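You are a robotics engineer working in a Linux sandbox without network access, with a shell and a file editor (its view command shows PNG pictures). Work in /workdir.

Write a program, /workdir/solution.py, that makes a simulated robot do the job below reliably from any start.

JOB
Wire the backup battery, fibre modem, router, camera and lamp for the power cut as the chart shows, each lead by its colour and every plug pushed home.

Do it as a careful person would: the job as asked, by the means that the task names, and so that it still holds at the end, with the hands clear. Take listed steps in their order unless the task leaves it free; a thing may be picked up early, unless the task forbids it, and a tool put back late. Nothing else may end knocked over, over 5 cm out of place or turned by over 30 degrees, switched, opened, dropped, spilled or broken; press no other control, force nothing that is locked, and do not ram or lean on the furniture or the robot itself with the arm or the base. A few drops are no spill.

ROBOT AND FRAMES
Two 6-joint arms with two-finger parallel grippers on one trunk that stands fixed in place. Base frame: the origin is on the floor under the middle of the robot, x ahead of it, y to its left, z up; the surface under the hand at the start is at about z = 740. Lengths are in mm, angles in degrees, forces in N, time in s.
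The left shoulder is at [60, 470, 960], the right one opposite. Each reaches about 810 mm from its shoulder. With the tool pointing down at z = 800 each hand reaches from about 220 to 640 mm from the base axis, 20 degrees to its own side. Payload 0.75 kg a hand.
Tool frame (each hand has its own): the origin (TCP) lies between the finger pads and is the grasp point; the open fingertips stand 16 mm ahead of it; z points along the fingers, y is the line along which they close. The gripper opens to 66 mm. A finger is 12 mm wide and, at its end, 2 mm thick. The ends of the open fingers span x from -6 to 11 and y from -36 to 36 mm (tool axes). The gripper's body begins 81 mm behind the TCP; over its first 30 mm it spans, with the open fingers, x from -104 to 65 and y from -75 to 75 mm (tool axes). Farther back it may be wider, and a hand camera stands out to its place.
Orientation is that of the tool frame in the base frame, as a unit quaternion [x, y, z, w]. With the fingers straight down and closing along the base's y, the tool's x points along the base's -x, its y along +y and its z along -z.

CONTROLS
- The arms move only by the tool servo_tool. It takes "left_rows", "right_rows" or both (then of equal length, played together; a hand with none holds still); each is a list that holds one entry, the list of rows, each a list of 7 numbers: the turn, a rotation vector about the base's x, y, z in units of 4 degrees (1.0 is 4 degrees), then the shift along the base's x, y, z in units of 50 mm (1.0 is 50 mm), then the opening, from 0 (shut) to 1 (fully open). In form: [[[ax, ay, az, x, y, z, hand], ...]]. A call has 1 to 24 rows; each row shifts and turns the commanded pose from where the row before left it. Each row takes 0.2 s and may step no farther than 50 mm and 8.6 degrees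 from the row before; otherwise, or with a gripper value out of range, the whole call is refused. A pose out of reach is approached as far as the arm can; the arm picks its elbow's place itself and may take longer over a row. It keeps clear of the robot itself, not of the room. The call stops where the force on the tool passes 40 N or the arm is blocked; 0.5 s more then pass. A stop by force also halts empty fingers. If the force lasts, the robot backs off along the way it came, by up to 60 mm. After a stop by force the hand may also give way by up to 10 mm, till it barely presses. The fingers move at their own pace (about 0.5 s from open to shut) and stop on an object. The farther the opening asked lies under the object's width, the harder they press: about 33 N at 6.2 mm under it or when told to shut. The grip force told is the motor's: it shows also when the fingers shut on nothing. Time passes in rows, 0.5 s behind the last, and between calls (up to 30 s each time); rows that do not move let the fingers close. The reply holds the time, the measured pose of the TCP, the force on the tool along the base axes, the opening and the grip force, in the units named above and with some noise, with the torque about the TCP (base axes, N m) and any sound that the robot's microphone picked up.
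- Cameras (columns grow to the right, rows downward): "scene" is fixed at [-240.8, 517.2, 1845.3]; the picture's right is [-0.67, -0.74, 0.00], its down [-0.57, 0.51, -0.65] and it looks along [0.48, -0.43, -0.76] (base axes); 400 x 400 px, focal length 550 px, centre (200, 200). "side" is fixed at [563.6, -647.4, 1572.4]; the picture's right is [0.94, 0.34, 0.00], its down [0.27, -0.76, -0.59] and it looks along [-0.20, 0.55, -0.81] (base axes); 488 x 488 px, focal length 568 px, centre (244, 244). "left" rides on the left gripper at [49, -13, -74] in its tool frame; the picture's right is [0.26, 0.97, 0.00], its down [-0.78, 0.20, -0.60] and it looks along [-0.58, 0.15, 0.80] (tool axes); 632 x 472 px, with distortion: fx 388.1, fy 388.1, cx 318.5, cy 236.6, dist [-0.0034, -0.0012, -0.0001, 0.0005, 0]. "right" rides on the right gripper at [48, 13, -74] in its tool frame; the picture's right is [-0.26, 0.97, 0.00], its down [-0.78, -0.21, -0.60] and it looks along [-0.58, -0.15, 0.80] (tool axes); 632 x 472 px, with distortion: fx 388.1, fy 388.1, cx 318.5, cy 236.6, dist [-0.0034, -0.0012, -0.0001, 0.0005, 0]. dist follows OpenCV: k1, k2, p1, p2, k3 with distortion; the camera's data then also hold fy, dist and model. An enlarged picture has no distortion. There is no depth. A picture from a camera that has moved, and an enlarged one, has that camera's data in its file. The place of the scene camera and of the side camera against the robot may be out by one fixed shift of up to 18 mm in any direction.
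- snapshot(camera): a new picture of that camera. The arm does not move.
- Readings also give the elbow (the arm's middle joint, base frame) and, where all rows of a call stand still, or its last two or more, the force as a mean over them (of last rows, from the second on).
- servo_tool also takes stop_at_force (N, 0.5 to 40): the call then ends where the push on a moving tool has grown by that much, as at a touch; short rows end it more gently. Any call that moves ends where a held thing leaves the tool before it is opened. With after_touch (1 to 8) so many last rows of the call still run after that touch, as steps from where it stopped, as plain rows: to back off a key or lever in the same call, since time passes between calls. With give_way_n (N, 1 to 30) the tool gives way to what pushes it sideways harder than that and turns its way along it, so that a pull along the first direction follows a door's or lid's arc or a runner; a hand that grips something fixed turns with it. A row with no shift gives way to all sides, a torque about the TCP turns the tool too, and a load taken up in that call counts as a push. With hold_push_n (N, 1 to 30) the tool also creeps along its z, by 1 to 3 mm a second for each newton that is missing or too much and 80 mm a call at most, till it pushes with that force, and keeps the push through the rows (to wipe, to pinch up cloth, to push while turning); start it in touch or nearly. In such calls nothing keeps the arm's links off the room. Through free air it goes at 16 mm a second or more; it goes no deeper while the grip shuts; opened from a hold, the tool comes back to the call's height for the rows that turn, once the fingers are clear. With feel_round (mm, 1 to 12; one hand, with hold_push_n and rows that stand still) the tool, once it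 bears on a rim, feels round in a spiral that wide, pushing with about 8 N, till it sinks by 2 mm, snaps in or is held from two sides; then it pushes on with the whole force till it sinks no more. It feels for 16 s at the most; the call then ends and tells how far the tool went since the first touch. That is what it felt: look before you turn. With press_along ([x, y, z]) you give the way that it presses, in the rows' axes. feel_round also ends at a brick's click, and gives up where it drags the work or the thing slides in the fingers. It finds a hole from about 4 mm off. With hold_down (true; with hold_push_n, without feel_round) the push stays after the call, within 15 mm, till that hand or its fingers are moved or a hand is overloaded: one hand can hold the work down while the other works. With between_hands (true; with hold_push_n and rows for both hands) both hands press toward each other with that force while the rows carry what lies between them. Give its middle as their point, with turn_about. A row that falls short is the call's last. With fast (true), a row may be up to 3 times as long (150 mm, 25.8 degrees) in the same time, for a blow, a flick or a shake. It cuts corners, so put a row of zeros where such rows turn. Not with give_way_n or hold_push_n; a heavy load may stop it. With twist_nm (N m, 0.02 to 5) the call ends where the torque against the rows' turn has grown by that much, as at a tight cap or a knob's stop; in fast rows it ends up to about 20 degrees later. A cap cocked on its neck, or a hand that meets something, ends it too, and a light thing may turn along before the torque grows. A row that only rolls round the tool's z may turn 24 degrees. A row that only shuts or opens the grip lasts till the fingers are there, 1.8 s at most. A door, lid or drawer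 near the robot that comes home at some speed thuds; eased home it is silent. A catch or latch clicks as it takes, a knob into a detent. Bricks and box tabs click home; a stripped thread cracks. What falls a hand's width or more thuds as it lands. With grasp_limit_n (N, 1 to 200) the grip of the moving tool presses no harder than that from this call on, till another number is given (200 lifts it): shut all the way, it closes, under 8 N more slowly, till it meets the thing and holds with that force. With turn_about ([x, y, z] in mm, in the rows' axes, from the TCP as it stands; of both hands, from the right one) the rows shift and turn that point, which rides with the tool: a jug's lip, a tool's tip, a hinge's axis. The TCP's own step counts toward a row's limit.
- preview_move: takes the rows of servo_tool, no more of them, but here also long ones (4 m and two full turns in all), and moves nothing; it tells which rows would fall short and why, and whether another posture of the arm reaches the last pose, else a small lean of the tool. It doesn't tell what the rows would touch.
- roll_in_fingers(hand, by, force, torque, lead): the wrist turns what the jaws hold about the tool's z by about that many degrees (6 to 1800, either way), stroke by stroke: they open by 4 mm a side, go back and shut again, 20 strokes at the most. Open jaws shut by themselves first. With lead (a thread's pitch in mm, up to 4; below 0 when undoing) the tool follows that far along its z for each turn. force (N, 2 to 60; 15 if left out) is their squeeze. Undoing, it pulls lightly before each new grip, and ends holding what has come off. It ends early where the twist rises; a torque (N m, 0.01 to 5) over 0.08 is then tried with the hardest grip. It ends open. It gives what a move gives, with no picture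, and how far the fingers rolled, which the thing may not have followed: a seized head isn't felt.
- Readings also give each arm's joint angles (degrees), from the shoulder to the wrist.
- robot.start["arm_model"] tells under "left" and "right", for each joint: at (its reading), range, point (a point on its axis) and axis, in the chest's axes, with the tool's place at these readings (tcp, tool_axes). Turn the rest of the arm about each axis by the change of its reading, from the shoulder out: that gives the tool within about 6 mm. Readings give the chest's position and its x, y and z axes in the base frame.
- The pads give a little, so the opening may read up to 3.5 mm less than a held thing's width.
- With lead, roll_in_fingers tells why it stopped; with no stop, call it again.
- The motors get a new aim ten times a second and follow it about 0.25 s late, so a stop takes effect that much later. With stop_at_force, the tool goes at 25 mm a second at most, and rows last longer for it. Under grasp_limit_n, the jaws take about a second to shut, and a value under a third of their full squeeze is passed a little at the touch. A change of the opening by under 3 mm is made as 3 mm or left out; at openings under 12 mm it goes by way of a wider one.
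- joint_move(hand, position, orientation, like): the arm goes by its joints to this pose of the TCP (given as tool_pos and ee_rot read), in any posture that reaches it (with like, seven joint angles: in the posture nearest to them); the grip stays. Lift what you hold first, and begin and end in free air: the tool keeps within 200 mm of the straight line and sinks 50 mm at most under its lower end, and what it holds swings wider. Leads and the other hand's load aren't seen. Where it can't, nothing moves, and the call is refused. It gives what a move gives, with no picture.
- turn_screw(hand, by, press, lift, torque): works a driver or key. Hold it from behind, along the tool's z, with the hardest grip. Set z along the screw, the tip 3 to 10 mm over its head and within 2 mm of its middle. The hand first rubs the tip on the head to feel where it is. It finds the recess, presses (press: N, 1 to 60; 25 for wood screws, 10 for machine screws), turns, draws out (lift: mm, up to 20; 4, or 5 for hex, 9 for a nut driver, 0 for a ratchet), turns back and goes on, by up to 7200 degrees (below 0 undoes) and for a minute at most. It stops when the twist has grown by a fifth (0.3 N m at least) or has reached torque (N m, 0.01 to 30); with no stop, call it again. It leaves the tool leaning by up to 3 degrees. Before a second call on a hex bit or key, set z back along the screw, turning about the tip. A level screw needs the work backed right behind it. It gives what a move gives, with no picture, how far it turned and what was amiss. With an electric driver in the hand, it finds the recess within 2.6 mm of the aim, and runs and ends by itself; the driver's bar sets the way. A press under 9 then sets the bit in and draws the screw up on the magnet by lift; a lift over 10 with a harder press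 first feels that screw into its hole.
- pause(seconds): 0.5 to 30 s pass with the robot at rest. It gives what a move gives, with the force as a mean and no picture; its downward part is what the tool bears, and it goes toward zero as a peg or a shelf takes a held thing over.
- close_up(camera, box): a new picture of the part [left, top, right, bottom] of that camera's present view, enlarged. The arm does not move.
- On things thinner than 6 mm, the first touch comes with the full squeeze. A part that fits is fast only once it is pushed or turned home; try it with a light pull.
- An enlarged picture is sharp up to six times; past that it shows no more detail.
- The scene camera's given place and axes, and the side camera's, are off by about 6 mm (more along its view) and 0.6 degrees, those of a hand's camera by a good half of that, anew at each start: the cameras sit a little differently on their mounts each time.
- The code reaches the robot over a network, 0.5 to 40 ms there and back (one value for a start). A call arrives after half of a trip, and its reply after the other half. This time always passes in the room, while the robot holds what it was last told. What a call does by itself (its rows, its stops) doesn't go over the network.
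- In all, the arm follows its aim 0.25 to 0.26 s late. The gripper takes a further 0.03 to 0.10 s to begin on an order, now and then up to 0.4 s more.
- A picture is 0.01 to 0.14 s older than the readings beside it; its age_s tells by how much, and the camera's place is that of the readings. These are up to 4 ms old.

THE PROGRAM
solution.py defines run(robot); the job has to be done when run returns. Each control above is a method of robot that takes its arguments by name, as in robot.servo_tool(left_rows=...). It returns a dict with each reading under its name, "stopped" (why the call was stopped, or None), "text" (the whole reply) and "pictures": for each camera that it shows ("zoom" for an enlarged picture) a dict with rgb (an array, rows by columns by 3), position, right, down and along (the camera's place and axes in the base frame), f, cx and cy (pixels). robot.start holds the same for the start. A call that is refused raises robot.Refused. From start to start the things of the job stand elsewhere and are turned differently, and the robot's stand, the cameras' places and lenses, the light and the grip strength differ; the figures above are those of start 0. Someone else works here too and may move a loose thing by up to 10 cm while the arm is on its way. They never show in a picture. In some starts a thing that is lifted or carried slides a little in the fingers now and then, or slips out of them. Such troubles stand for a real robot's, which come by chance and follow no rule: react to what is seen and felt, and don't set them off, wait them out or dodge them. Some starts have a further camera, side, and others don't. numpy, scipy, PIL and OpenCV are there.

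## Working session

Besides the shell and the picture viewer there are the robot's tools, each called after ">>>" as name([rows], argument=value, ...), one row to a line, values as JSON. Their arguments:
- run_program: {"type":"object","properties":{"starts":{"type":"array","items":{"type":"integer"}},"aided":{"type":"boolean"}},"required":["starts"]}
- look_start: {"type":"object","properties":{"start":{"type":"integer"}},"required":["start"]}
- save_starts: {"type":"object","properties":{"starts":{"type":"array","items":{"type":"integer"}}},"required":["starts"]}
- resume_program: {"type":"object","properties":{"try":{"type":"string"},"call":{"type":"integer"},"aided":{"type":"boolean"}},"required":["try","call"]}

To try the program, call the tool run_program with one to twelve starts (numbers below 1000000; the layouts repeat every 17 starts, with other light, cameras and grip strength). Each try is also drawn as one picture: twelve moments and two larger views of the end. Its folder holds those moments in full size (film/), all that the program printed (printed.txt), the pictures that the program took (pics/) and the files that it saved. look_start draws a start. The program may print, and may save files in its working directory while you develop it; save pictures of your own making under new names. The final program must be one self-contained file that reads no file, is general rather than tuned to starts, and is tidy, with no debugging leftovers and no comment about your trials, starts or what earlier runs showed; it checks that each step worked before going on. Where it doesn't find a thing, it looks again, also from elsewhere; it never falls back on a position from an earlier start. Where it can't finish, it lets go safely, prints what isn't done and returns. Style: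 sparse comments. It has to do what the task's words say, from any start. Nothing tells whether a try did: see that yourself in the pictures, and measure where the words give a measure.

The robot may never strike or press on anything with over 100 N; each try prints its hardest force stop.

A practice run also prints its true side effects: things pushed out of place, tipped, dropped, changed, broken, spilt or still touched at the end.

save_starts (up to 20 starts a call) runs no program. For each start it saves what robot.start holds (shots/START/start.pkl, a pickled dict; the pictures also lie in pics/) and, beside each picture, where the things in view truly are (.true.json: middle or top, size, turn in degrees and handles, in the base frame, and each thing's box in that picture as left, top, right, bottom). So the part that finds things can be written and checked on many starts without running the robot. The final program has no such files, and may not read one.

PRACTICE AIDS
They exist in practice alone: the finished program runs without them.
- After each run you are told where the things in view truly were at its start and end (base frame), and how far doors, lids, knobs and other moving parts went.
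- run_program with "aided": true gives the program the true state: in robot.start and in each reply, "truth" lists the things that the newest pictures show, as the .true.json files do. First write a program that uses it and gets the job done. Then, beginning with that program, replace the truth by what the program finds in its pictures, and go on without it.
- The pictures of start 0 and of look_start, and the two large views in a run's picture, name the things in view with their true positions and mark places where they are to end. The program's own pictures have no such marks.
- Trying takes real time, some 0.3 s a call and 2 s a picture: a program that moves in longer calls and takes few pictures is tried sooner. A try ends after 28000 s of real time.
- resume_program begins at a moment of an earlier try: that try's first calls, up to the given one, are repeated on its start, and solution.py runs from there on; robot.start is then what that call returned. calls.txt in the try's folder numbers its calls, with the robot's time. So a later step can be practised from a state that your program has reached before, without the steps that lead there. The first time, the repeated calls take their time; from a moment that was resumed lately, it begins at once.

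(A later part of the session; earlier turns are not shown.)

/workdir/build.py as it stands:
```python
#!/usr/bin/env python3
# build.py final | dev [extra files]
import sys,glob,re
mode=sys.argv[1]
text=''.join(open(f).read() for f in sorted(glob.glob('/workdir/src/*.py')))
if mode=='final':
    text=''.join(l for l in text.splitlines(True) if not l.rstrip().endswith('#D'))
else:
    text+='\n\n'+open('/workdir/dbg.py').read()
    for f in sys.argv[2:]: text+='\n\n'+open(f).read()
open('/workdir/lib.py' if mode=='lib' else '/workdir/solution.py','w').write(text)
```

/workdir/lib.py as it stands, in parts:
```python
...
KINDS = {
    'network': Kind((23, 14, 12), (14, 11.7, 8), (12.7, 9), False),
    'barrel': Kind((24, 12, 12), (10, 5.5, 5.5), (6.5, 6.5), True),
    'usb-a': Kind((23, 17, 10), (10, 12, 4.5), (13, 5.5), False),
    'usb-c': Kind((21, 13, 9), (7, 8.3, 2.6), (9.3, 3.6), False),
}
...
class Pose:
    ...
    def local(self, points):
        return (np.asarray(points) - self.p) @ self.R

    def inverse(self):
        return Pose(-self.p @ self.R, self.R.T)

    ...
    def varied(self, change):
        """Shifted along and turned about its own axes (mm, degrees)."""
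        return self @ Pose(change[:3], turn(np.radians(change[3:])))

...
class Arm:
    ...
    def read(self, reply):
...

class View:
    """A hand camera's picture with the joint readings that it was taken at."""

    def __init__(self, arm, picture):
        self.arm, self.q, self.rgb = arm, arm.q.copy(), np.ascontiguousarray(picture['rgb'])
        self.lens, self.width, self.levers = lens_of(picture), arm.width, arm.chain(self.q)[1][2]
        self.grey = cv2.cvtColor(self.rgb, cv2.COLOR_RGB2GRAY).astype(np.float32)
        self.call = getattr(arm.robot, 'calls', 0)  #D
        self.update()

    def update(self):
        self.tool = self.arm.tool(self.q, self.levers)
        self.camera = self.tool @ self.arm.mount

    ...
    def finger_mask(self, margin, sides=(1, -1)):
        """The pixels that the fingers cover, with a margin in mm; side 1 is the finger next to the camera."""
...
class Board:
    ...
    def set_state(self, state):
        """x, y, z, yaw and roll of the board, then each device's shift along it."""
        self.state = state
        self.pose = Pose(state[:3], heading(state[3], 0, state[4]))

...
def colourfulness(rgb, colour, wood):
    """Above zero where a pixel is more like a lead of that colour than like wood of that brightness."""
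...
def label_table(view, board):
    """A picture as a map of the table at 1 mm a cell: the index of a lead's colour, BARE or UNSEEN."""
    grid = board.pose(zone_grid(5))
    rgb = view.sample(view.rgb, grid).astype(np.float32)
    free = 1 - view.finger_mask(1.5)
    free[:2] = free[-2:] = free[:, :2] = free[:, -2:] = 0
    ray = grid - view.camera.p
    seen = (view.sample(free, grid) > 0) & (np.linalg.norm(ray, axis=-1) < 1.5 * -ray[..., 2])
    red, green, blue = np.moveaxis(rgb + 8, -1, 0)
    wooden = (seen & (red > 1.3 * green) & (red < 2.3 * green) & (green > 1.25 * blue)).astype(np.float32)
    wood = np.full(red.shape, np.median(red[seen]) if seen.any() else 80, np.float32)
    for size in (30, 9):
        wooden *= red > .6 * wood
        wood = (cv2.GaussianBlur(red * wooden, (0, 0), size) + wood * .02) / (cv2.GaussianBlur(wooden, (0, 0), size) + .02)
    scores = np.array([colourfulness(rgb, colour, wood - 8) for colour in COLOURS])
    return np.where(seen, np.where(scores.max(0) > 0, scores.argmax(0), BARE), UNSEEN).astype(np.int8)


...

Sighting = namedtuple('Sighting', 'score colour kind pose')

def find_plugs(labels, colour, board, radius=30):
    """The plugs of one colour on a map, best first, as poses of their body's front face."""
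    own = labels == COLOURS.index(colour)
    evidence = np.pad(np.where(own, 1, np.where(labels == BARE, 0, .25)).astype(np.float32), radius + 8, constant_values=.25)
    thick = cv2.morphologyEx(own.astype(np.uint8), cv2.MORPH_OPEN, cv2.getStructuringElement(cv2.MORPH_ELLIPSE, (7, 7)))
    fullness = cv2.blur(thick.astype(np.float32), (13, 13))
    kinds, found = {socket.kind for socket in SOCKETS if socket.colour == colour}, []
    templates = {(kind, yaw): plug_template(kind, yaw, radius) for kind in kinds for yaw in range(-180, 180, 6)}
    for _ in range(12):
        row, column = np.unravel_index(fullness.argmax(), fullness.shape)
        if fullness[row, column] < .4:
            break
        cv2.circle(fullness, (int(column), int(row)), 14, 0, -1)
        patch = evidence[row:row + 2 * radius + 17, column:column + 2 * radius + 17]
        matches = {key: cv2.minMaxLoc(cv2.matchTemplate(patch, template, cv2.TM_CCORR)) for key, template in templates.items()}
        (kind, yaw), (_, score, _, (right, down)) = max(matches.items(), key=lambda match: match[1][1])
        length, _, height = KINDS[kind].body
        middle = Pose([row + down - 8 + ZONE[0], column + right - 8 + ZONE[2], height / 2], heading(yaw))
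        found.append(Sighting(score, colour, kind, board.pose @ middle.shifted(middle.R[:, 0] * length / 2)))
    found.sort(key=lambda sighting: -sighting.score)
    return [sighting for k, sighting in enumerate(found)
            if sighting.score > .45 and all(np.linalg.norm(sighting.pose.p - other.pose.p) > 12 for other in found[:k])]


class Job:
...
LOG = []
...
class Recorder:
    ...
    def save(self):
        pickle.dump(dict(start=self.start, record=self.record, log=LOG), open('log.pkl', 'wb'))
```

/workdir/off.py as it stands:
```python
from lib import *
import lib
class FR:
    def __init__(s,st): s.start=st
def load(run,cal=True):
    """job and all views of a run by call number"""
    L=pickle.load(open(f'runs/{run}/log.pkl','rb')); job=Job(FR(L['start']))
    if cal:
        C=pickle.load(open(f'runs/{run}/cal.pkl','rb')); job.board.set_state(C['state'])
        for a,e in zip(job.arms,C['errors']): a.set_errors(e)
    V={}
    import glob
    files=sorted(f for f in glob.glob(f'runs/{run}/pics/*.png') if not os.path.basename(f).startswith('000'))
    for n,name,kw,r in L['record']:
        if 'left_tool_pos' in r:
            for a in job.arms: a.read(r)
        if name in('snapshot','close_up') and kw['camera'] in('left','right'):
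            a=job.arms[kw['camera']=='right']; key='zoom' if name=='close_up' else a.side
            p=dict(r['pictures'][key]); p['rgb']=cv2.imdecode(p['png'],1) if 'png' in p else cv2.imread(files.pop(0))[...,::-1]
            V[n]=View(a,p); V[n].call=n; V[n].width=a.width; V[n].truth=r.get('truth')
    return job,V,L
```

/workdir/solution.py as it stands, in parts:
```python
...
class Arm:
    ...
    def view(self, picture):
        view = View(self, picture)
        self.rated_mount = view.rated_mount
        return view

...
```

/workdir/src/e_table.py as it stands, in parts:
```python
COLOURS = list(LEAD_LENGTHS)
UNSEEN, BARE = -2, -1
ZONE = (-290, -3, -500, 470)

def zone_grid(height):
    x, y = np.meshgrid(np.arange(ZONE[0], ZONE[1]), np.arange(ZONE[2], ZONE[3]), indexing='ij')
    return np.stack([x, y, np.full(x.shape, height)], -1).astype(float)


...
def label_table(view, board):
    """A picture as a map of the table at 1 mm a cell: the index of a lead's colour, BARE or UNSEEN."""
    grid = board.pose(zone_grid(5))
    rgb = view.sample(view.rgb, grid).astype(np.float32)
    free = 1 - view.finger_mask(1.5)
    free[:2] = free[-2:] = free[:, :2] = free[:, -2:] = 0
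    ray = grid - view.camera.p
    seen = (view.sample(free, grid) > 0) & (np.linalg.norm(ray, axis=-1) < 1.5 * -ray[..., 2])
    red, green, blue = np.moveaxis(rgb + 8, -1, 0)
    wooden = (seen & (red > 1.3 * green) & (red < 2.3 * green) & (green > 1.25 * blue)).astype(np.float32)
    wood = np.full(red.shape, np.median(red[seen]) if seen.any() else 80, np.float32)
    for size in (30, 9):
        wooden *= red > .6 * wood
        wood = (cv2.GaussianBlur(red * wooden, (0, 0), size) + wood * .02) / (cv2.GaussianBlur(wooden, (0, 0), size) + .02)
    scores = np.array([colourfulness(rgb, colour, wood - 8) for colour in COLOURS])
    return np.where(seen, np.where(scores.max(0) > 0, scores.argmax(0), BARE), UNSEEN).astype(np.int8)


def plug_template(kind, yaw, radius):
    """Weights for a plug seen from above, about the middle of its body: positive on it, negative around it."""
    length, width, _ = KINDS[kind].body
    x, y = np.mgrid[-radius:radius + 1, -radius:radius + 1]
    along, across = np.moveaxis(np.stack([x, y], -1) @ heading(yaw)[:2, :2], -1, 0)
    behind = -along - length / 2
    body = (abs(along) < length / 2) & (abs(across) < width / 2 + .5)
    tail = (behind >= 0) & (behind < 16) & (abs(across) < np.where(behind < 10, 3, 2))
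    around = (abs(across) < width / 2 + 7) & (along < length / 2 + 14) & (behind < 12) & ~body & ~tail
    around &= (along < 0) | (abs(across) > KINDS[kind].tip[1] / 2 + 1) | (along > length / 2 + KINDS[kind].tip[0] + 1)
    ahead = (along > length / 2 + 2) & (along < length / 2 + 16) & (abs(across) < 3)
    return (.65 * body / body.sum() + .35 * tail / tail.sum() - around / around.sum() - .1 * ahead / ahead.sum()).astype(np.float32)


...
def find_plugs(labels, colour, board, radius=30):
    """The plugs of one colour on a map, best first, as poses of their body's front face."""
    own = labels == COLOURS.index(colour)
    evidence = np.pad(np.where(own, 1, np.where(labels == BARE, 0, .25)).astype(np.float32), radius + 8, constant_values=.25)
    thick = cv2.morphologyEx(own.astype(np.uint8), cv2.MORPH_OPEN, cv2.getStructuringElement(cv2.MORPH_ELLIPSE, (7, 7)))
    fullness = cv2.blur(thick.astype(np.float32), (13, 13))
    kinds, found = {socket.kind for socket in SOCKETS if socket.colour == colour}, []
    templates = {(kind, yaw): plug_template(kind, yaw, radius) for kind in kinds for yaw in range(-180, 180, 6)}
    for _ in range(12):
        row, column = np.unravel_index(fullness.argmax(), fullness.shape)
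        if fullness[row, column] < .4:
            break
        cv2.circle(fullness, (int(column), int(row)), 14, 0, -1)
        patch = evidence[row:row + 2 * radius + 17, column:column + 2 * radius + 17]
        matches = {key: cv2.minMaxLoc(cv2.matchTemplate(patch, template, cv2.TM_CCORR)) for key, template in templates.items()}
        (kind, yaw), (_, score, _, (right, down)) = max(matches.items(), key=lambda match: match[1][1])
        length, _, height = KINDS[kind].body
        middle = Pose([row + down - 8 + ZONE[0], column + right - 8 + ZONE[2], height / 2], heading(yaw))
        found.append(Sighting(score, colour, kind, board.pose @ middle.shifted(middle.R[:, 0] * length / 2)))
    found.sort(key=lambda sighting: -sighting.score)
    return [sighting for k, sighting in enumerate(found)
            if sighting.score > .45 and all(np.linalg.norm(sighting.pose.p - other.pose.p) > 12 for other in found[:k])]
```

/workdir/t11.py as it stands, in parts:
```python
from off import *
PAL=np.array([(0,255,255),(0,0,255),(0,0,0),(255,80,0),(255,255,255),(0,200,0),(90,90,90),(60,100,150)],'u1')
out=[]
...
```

View /workdir/v/a.png

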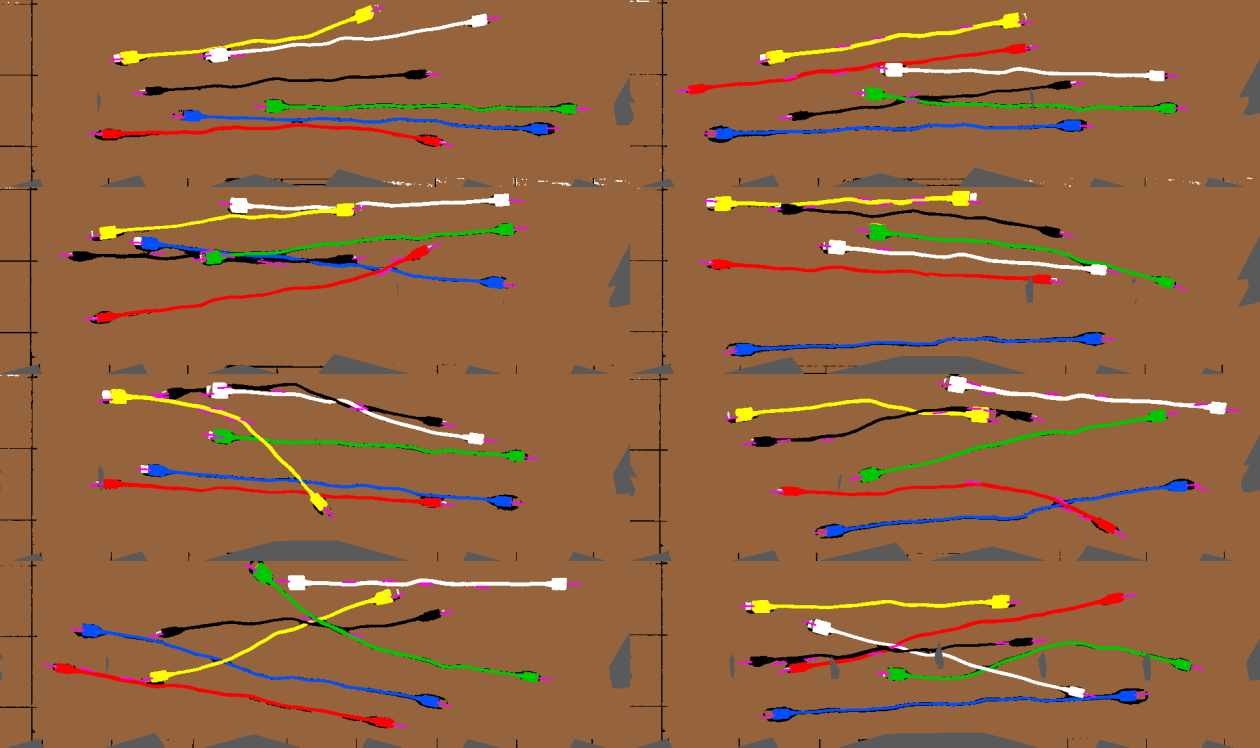

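```bash
cd /workdir && python3 - <<'E'
s=open('src/e_table.py').read()
s=s.replace("""    return np.where(seen, np.where(scores.max(0) > 0, scores.argmax(0), BARE), UNSEEN).astype(np.int8)
""","""    labels = np.where(seen, np.where(scores.max(0) > 0, scores.argmax(0), BARE), UNSEEN).astype(np.int8)
    contrast, black = np.linalg.norm(rgb - wood[..., None] * WOOD_TINT, axis=-1), labels == COLOURS.index('black')
    for index in range(len(COLOURS)):
        own = labels == index
        labels[own & (contrast < .5 * cv2.dilate(contrast * own, disc(2)))] = BARE
    labels[black & (cv2.dilate(((labels >= 0) & ~black).astype(np.uint8), disc(4)) > 0)] = SHADED
    return labels
""")
s=s.replace("UNSEEN, BARE = -2, -1","UNSEEN, SHADED, BARE = -3, -2, -1\nWOOD_TINT = np.float32([1, .58, .32])")
s=s.replace("def zone_grid","def disc(radius):\n    return cv2.getStructuringElement(cv2.MORPH_ELLIPSE, (2 * radius + 1,) * 2)\n\n\ndef zone_grid")
s=s.replace("cv2.getStructuringElement(cv2.MORPH_ELLIPSE, (7, 7))","disc(3)")
s=s.replace("""    evidence = np.pad(np.where(own, 1, np.where(labels == BARE, 0, .25)).astype(np.float32), radius + 8, constant_values=.25)
""","""    doubtful = (labels == UNSEEN) | (labels >= 0) | ((labels == SHADED) & (colour == 'black'))
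    evidence = np.pad(np.where(own, 1, .3 * doubtful).astype(np.float32), radius + 8, constant_values=.3)
""")
s=s.replace("""    return (.65 * body / body.sum() + .35 * tail / tail.sum() - around / around.sum()""","""    flanks = body & (abs(across) > 3)
    return (.75 * flanks / flanks.sum() + .25 * tail / tail.sum() - around / around.sum()""")
open('src/e_table.py','w').write(s)
E
./build.py lib; sed -i 's/(90,90,90),(60,100,150)/(90,90,90),(40,70,110),(60,100,150)/' t11.py; python3 t11.py
```

```text
0 1.6 1.2 yel 0.85 2/-1 | yel 0.82 2/4 | yel 0.55 13/167 | yel 0.54 13/-158 | red 0.86 2/-1 | red 0.81 1/-1 | red 0.57 10/167 | bla 0.87 1/-4 | bla 0.86 3/2 | bla 0.62 9/-166 | blu 0.93 | blu 0.87 | whi 0.89 2/3 | whi 0.79 1/-2 | gre 0.93 0/0 | gre 0.92 3/0
1 1.0 1.1 yel 0.85 8/-3 | yel 0.82 5/-3 | yel 0.57 16/-171 | red 0.90 7/-1 | red 0.84 8/-1 | bla 0.88 6/-1 | bla 0.83 7/-1 | bla 0.58 12/167 | blu 0.93 | blu 0.88 | whi 0.91 5/1 | whi 0.82 6/1 | whi 0.54 12/-167 | gre 0.91 7/2 | gre 0.89 6/1 | gre 0.55 12/-166
2 1.0 1.1 yel 0.86 4/3 | yel 0.86 3/5 | red 0.88 1/-2 | red 0.80 2/-2 | bla 0.85 3/1 | bla 0.54 1/-3 | bla 0.47 61/-11 | bla 0.46 104/169 | blu 0.92 | blu 0.81 | blu 0.52 | whi 0.92 4/-3 KIND | whi 0.84 3/-3 | gre 0.89 2/2 | gre 0.83 3/-1
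3 1.0 1.2 yel 0.77 6/-2 | yel 0.76 8/1 | red 0.86 4/3 | red 0.75 7/-3 | bla 0.89 9/0 | bla 0.75 4/5 | blu 0.92 | blu 0.85 | whi 0.88 6/-1 | whi 0.86 8/-1 | gre 0.90 9/-2 | gre 0.79 6/-1
4 1.0 1.1 yel 0.92 6/2 | yel 0.76 5/2 | yel 0.54 16/170 | red 0.76 5/3 | red 0.72 5/-3 | bla 0.89 6/-2 | bla 0.84 5/2 | blu 0.91 | blu 0.90 | blu 0.57 | whi 0.92 6/2 | whi 0.78 5/-0 | whi 0.56 10/144 KIND | gre 0.92 7/-2 | gre 0.87 4/-2 | gre 0.53 16/160
5 1.0 1.1 yel 0.84 9/4 | yel 0.73 7/3 | red 0.87 4/-2 | red 0.81 7/-4 | bla 0.86 3/-3 | bla 0.84 7/3 | bla 0.63 14/-171 | bla 0.53 16/165 | bla 0.50 28/177 | bla 0.48 73/-3 | blu 0.92 | blu 0.90 | whi 0.92 6/-1 KIND | whi 0.80 5/2 | whi 0.51 14/-154 | gre 0.93 6/-1 | gre 0.89 5/1
6 1.0 1.1 yel 0.88 9/2 | yel 0.85 9/-3 | red 0.87 8/-2 | red 0.84 7/-2 | bla 0.90 8/-3 | bla 0.86 9/2 | blu 0.94 | blu 0.87 | blu 0.54 | whi 0.93 8/0 KIND | whi 0.83 7/0 | gre 0.91 8/3 | gre 0.78 8/0 | gre 0.49 122/6 KIND | gre 0.46 156/-174 KIND
7 1.2 1.2 yel 0.85 3/-1 | yel 0.82 2/-1 | yel 0.56 13/167 | red 0.87 4/-1 | red 0.78 2/4 | bla 0.87 1/2 | bla 0.85 3/2 | bla 0.59 8/170 | bla 0.46 57/170 | blu 0.91 | blu 0.90 | whi 0.90 2/-2 | whi 0.84 4/1 | whi 0.55 11/-164 | gre 0.93 3/-0 | gre 0.91 3/-3
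8 1.0 0.9 yel 0.85 1/1 | yel 0.85 1/1 | red 0.92 3/2 | red 0.82 1/-2 | bla 0.89 2/0 | bla 0.83 2/1 | bla 0.54 12/-173 | blu 0.89 | blu 0.88 | whi 0.89 1/2 | whi 0.88 1/-1 | gre 0.95 1/0 | gre 0.93 1/0
```

```bash
cd /workdir && python3 - <<'E'
s=open('src/e_table.py').read()
s=s.replace("""    return [sighting for k, sighting in enumerate(found)
            if sighting.score > .45 and all(np.linalg.norm(sighting.pose.p - other.pose.p) > 12 for other in found[:k])]
""","""    return [plug for k, plug in enumerate(found) if plug.score > .5 and all(apart(plug, other) for other in found[:k])]


def apart(one, other):
    offset = other.pose.local(one.pose([-11, 0, 0])) + [11, 0, 0]
    return abs(offset[0]) > 19 or abs(offset[1]) > 10
""")
s=s.replace("Sighting = namedtuple('Sighting',","Plug = namedtuple('Plug',").replace("found.append(Sighting(","found.append(Plug(").replace("lambda sighting: -sighting.score","lambda plug: -plug.score")
s+='''

def plug_parts(kind):
    """The vertices of a plug's body and of its boot; x points along the plug from the body's front face."""
    (length, width, height), rounding = KINDS[kind].body, ROUNDING
    angles = np.linspace(0, 2 * np.pi, 32, endpoint=False) + .01
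    ring = np.c_[0 * angles, np.cos(angles), np.sin(angles)]
    core = ring * (width / 2 - rounding) if KINDS[kind].round else np.sign(ring) * [0, width / 2 - rounding, height / 2 - rounding]
    body = [core + rounding * np.cos(slope) * ring + [end + way * rounding * (np.sin(slope) - 1), 0, 0]
            for end, way in ((0, 1), (-length, -1)) for slope in np.radians([0, 30, 60, 90])]
    return np.vstack(body), np.vstack([ring * 3.5 - [length, 0, 0], ring * 2.5 - [length + 10, 0, 0]])


def outline(view, pose, kind):
    """Points on a plug's visible outline, in its own frame, and the outward directions there in the picture."""
    parts = plug_parts(kind)
    pixels = [view.pixels(pose(part)).astype(np.float32) for part in parts]
    scale, points, normals = view.lens.focal[0] / view.camera.local(pose.p)[2], [], []
    for k, part in enumerate(parts):
        order = cv2.convexHull(pixels[k], returnPoints=False)[:, 0]
        order = np.r_[order, order[0]]
        steps = np.diff(pixels[k][order], axis=0)
        way = np.r_[0, np.cumsum(np.linalg.norm(steps, axis=1))]
        stops = np.arange(0, way[-1], .7 * scale)
        places = np.transpose([np.interp(stops, way, coordinate) for coordinate in part[order].T])
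        tangents = steps[np.searchsorted(way, stops, 'right') - 1]
        other = cv2.convexHull(pixels[1 - k])
        free = np.array([cv2.pointPolygonTest(other, tuple(pixel), True) < -.8 * scale for pixel in view.pixels(pose(places))])
        free &= places[:, 0] > -KINDS[kind].body[0] - 9
        points.append(places[free])
        normals.append(tangents[free, ::-1] * [1, -1])
    normals = np.vstack(normals)
    return np.vstack(points), normals / np.linalg.norm(normals, axis=1, keepdims=True), scale


def find_edges(view, pose, colour, kind, reach):
    """Looks across a plug's outline, up to reach mm, for the place where its colour ends."""
    points, normals, scale = outline(view, pose, kind)
    pixels, step = view.pixels(pose(points)), max(.08, .4 / scale)
    side = int(max(.5, 2 / scale) / step)
    offsets = np.arange(-int(reach / step) - side, int(reach / step) + side + 1) * step
    lines = (pixels[:, None] + normals[:, None] * offsets[:, None] * scale).astype(np.float32)
    hidden = cv2.remap(view.finger_mask(.3, (1, -1) if colour == 'black' else (1,)), lines, None, cv2.INTER_NEAREST, borderValue=1)
    profiles = cv2.remap(cv2.GaussianBlur(view.rgb.astype(np.float32), (0, 0), max(.7, .12 * scale)), lines, None, cv2.INTER_LINEAR)
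    likeness = np.tanh(colourfulness(profiles, colour, view.wood) / .25)
    slope = np.linalg.norm(np.gradient(np.sqrt(profiles + 8), axis=1), axis=2)
    drop = likeness[:, :-2 * side] - likeness[:, 2 * side:]
    drop[likeness[:, :-2 * side] < -.3] = 0
    merit = np.clip(drop, 0, .8) * slope[:, side:-side] * (1 - .5 * (offsets[side:-side] / reach) ** 2)
    rows, best = np.arange(len(points)), merit.argmax(1) + side
    visible = hidden[:, len(offsets) // 2] == 0
    found = visible & (drop[rows, best - side] > .35) & (hidden[rows, best] == 0)
    before, peak, after = (slope[rows, best + k] for k in (-1, 0, 1))
    shift = offsets[best] + step * np.clip((before - after) / (2 * np.minimum(before + after - 2 * peak, -1e-6)), -1, 1)
    return points[found], normals[found] / scale, (pixels + normals * shift[:, None] * scale)[found], visible.sum()


def fit_plug(views, plug, spread, reaches=(4, 2.5, 1.5, .8)):
    """Fits a plug's outline in the pictures. Spread tells how well it is known beforehand (mm and degrees about its
    middle); the new score is the share of its outline that is seen in place."""
    middle, change = Pose([-KINDS[plug.kind].body[0] / 2, 0, 0], np.eye(3)), np.zeros(6)

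    def moved(change):
        return plug.pose @ middle.varied(change) @ middle.inverse()

    def gaps(change):
        pose = moved(change)
        return [((view.pixels(pose(points)) - places) * normals).sum(1) for view, (points, normals, places, _) in zip(views, edges)]

    def misses(change):
        errors = np.concatenate(gaps(change)) / (.2 * reach)
        return np.r_[.5 * errors / np.sqrt(1 + errors ** 2), change / spread]

    for reach in reaches:
        edges = [find_edges(view, moved(change), plug.colour, plug.kind, reach) for view in views]
        change = least_squares(misses, change, x_scale=spread, xtol=1e-3, ftol=1e-4).x
    score = min((abs(gap) < .45).sum() / max(edge[3], 20) for gap, edge in zip(gaps(change), edges))
    show_fit(views, plug._replace(score=score, pose=moved(change)), change, edges)  #D
    return plug._replace(score=score, pose=moved(change))
'''
s=s.replace("WOOD_TINT =","ROUNDING = 1.5\nWOOD_TINT =")
s=s.replace("""    wooden = (seen & (red > 1.3 * green) & (red < 2.3 * green) & (green > 1.25 * blue)).astype(np.float32)
    wood = np.full(red.shape, np.median(red[seen]) if seen.any() else 80, np.float32)
""","""    wooden, wood = (seen & like_wood(rgb)).astype(np.float32), np.full(red.shape, view.wood + 8, np.float32)
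""").replace("    red, green, blue = np.moveaxis(rgb + 8, -1, 0)\n","    red = rgb[..., 0] + 8\n")
open('src/e_table.py','w').write(s)
s=open('src/b_arm.py').read()
s=s.replace("class View:","""def like_wood(rgb):
    red, green, blue = np.moveaxis(rgb + 8., -1, 0)
    return (red > 1.3 * green) & (red < 2.3 * green) & (green > 1.25 * blue)


class View:""")
s=s.replace("        self.call = getattr","        self.wood = np.median(np.r_[self.rgb[like_wood(self.rgb), 0], 80.])\n        self.call = getattr")
open('src/b_arm.py','w').write(s)
s=open('dbg.py').read()
s+='''

FITS = []


def show_fit(views, plug, change, edges):
    print(f'   fit {views[-1].call} {plug.colour} {plug.kind} {plug.score:.2f}', change)
    ims = []
    for v, e in zip(views, edges):
        pts, n, scale = outline(v, plug.pose, plug.kind); u = v.pixels(plug.pose(pts)); c = v.pixels(plug.pose([-13, 0, 0]))
        k = 7 / scale; M = np.array([[-k, 0, 160 + k * c[0]], [0, -k, 140 + k * c[1]]])
        im = cv2.warpAffine((255 * (v.rgb / 255.) ** .7).astype('u1')[..., ::-1].copy(), M, (320, 280), flags=cv2.INTER_LINEAR)
        for p in u @ M[:, :2].T + M[:, 2]: cv2.circle(im, tuple((p * 8).astype(int)), 5, (255, 0, 255), -1, cv2.LINE_AA, 3)
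        for p in e[2] @ M[:, :2].T + M[:, 2]: cv2.circle(im, tuple((p * 8).astype(int)), 5, (255, 255, 0), -1, cv2.LINE_AA, 3)
        cv2.putText(im, f'{v.call} {plug.kind} {plug.score:.2f}', (3, 14), 0, .5, (255, 255, 255)); ims.append(im)
    FITS.append(ims)


def checkpoint(job, **more):
    robot = job.robot
    views, job.board.sightings, fit = job.board.sightings, [], job.board.__dict__.pop('fit', None)
    job.__dict__.pop('views', None)
    state = dict(job={k: v for k, v in job.__dict__.items() if k not in ('robot', 'arms', 'board')}, state=job.board.state, more=more,
                 arms=[{k: v for k, v in a.__dict__.items() if k != 'robot'} for a in job.arms])
    job.board.sightings = views
    pickle.dump(flatten(state, job), open(f'ck{robot.calls}.pkl', 'wb')); print('CHECKPOINT', robot.calls)


def flatten(x, job):
    if isinstance(x, Pose): return ('@Pose', x.p, x.R)
    if isinstance(x, Arm): return ('@Arm', job.arms.index(x))
    if hasattr(x, '_fields'): return ('@' + type(x).__name__, *[flatten(v, job) for v in x])
    if isinstance(x, dict): return ('@dict', [(flatten(k, job), flatten(v, job)) for k, v in x.items()])
    if isinstance(x, set): return ('@set', [flatten(v, job) for v in x])
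    if isinstance(x, (list, tuple)): return type(x)(flatten(v, job) for v in x)
    return x


def unflatten(x, job):
    if isinstance(x, tuple) and x and isinstance(x[0], str) and x[0].startswith('@'):
        if x[0] == '@Arm': return job.arms[x[1]]
        if x[0] == '@dict': return {unflatten(k, job): unflatten(v, job) for k, v in x[1]}
        if x[0] == '@set': return {unflatten(v, job) for v in x[1]}
        return globals()[x[0][1:]](*[unflatten(v, job) for v in x[1:]])
    if isinstance(x, (list, tuple)): return type(x)(unflatten(v, job) for v in x)
    return x


def restore(robot, run, call):
    start = robot.start
    robot.start = pickle.load(open(f'/workdir/runs/{run}/log.pkl', 'rb'))['start']
    job = Job(robot); robot.calls = call
    state = unflatten(pickle.load(open(f'/workdir/runs/{run}/ck{call}.pkl', 'rb')), job)
    job.__dict__.update(state['job']); job.board.set_state(state['state'])
    for a, d in zip(job.arms, state['arms']): a.__dict__.update(d)
    return job, state['more']
'''
s=s.replace("        pickle.dump(dict(start=self.start, record=self.record, log=LOG), open('log.pkl', 'wb'))","""        pickle.dump(dict(start=self.start, record=self.record, log=LOG), open('log.pkl', 'wb'))
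        ims = [im for f in FITS for im in f]
        for k in range(0, len(ims), 16):
            page = (ims[k:k + 16] + [np.zeros_like(ims[0])] * 16)[:16]
            cv2.imwrite(f'fits{k // 16}.png', np.vstack([np.hstack(page[i:i + 4]) for i in range(0, 16, 4)]))""")
open('dbg.py','w').write(s)
E
./build.py lib; cat > t12.py <<'E'
from off import *
import lib
job,V,L=load('011_start3'); b=job.board
sv=[l[1] for l in L['log'] if l[0]=='survey']
for n in sv[1:6]:
    v=V[n]; lab=label_table(v,b)
    for c in COLOURS:
        for f in find_plugs(lab,c,b):
            if f.score>.75: t=time.time(); fit_plug([v],f,np.array([3,3,1,3,3,8.]))
print(time.time()-t)
ims=[im for f in lib.FITS for im in f]; page=(ims+[ims[0]*0]*12)[:12]
cv2.imwrite('v/a.png',np.vstack([np.hstack(page[i:i+4]) for i in range(0,12,4)]))
E
python3 t12.py
```

```text
   fit 40 black barrel 0.38 [-0.31 -0.2  -0.02 -0.01  0.11  8.14]
   fit 40 blue network 0.80 [-1.01 -1.21  0.38 -4.09 -1.01 -5.25]
   fit 40 white usb-a 0.50 [ 0.65 -0.01  0.06 -0.21  0.61  1.21]
   fit 77 white usb-a 0.49 [ 1.1  -0.06  0.13  0.04  0.81  1.23]
   fit 77 green usb-a 0.75 [ 0.91  0.76  0.57 -2.    0.59  2.24]
   fit 79 yellow network 0.53 [ 1.81 -2.37 -0.09  0.07 -0.84  0.38]
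   fit 79 blue network 0.72 [-1.86  0.34  0.02  2.1   0.04  4.11]
   fit 81 black barrel 0.58 [ 0.2  -0.66 -0.04 -0.06  0.31  0.1 ]
   fit 81 blue network 0.63 [ 0.98  0.07  0.19  1.49 -0.02  2.54]
   fit 81 white usb-c 0.57 [ 1.47 -0.3   0.1   0.17 -0.21  2.25]
0.06944060325622559
```

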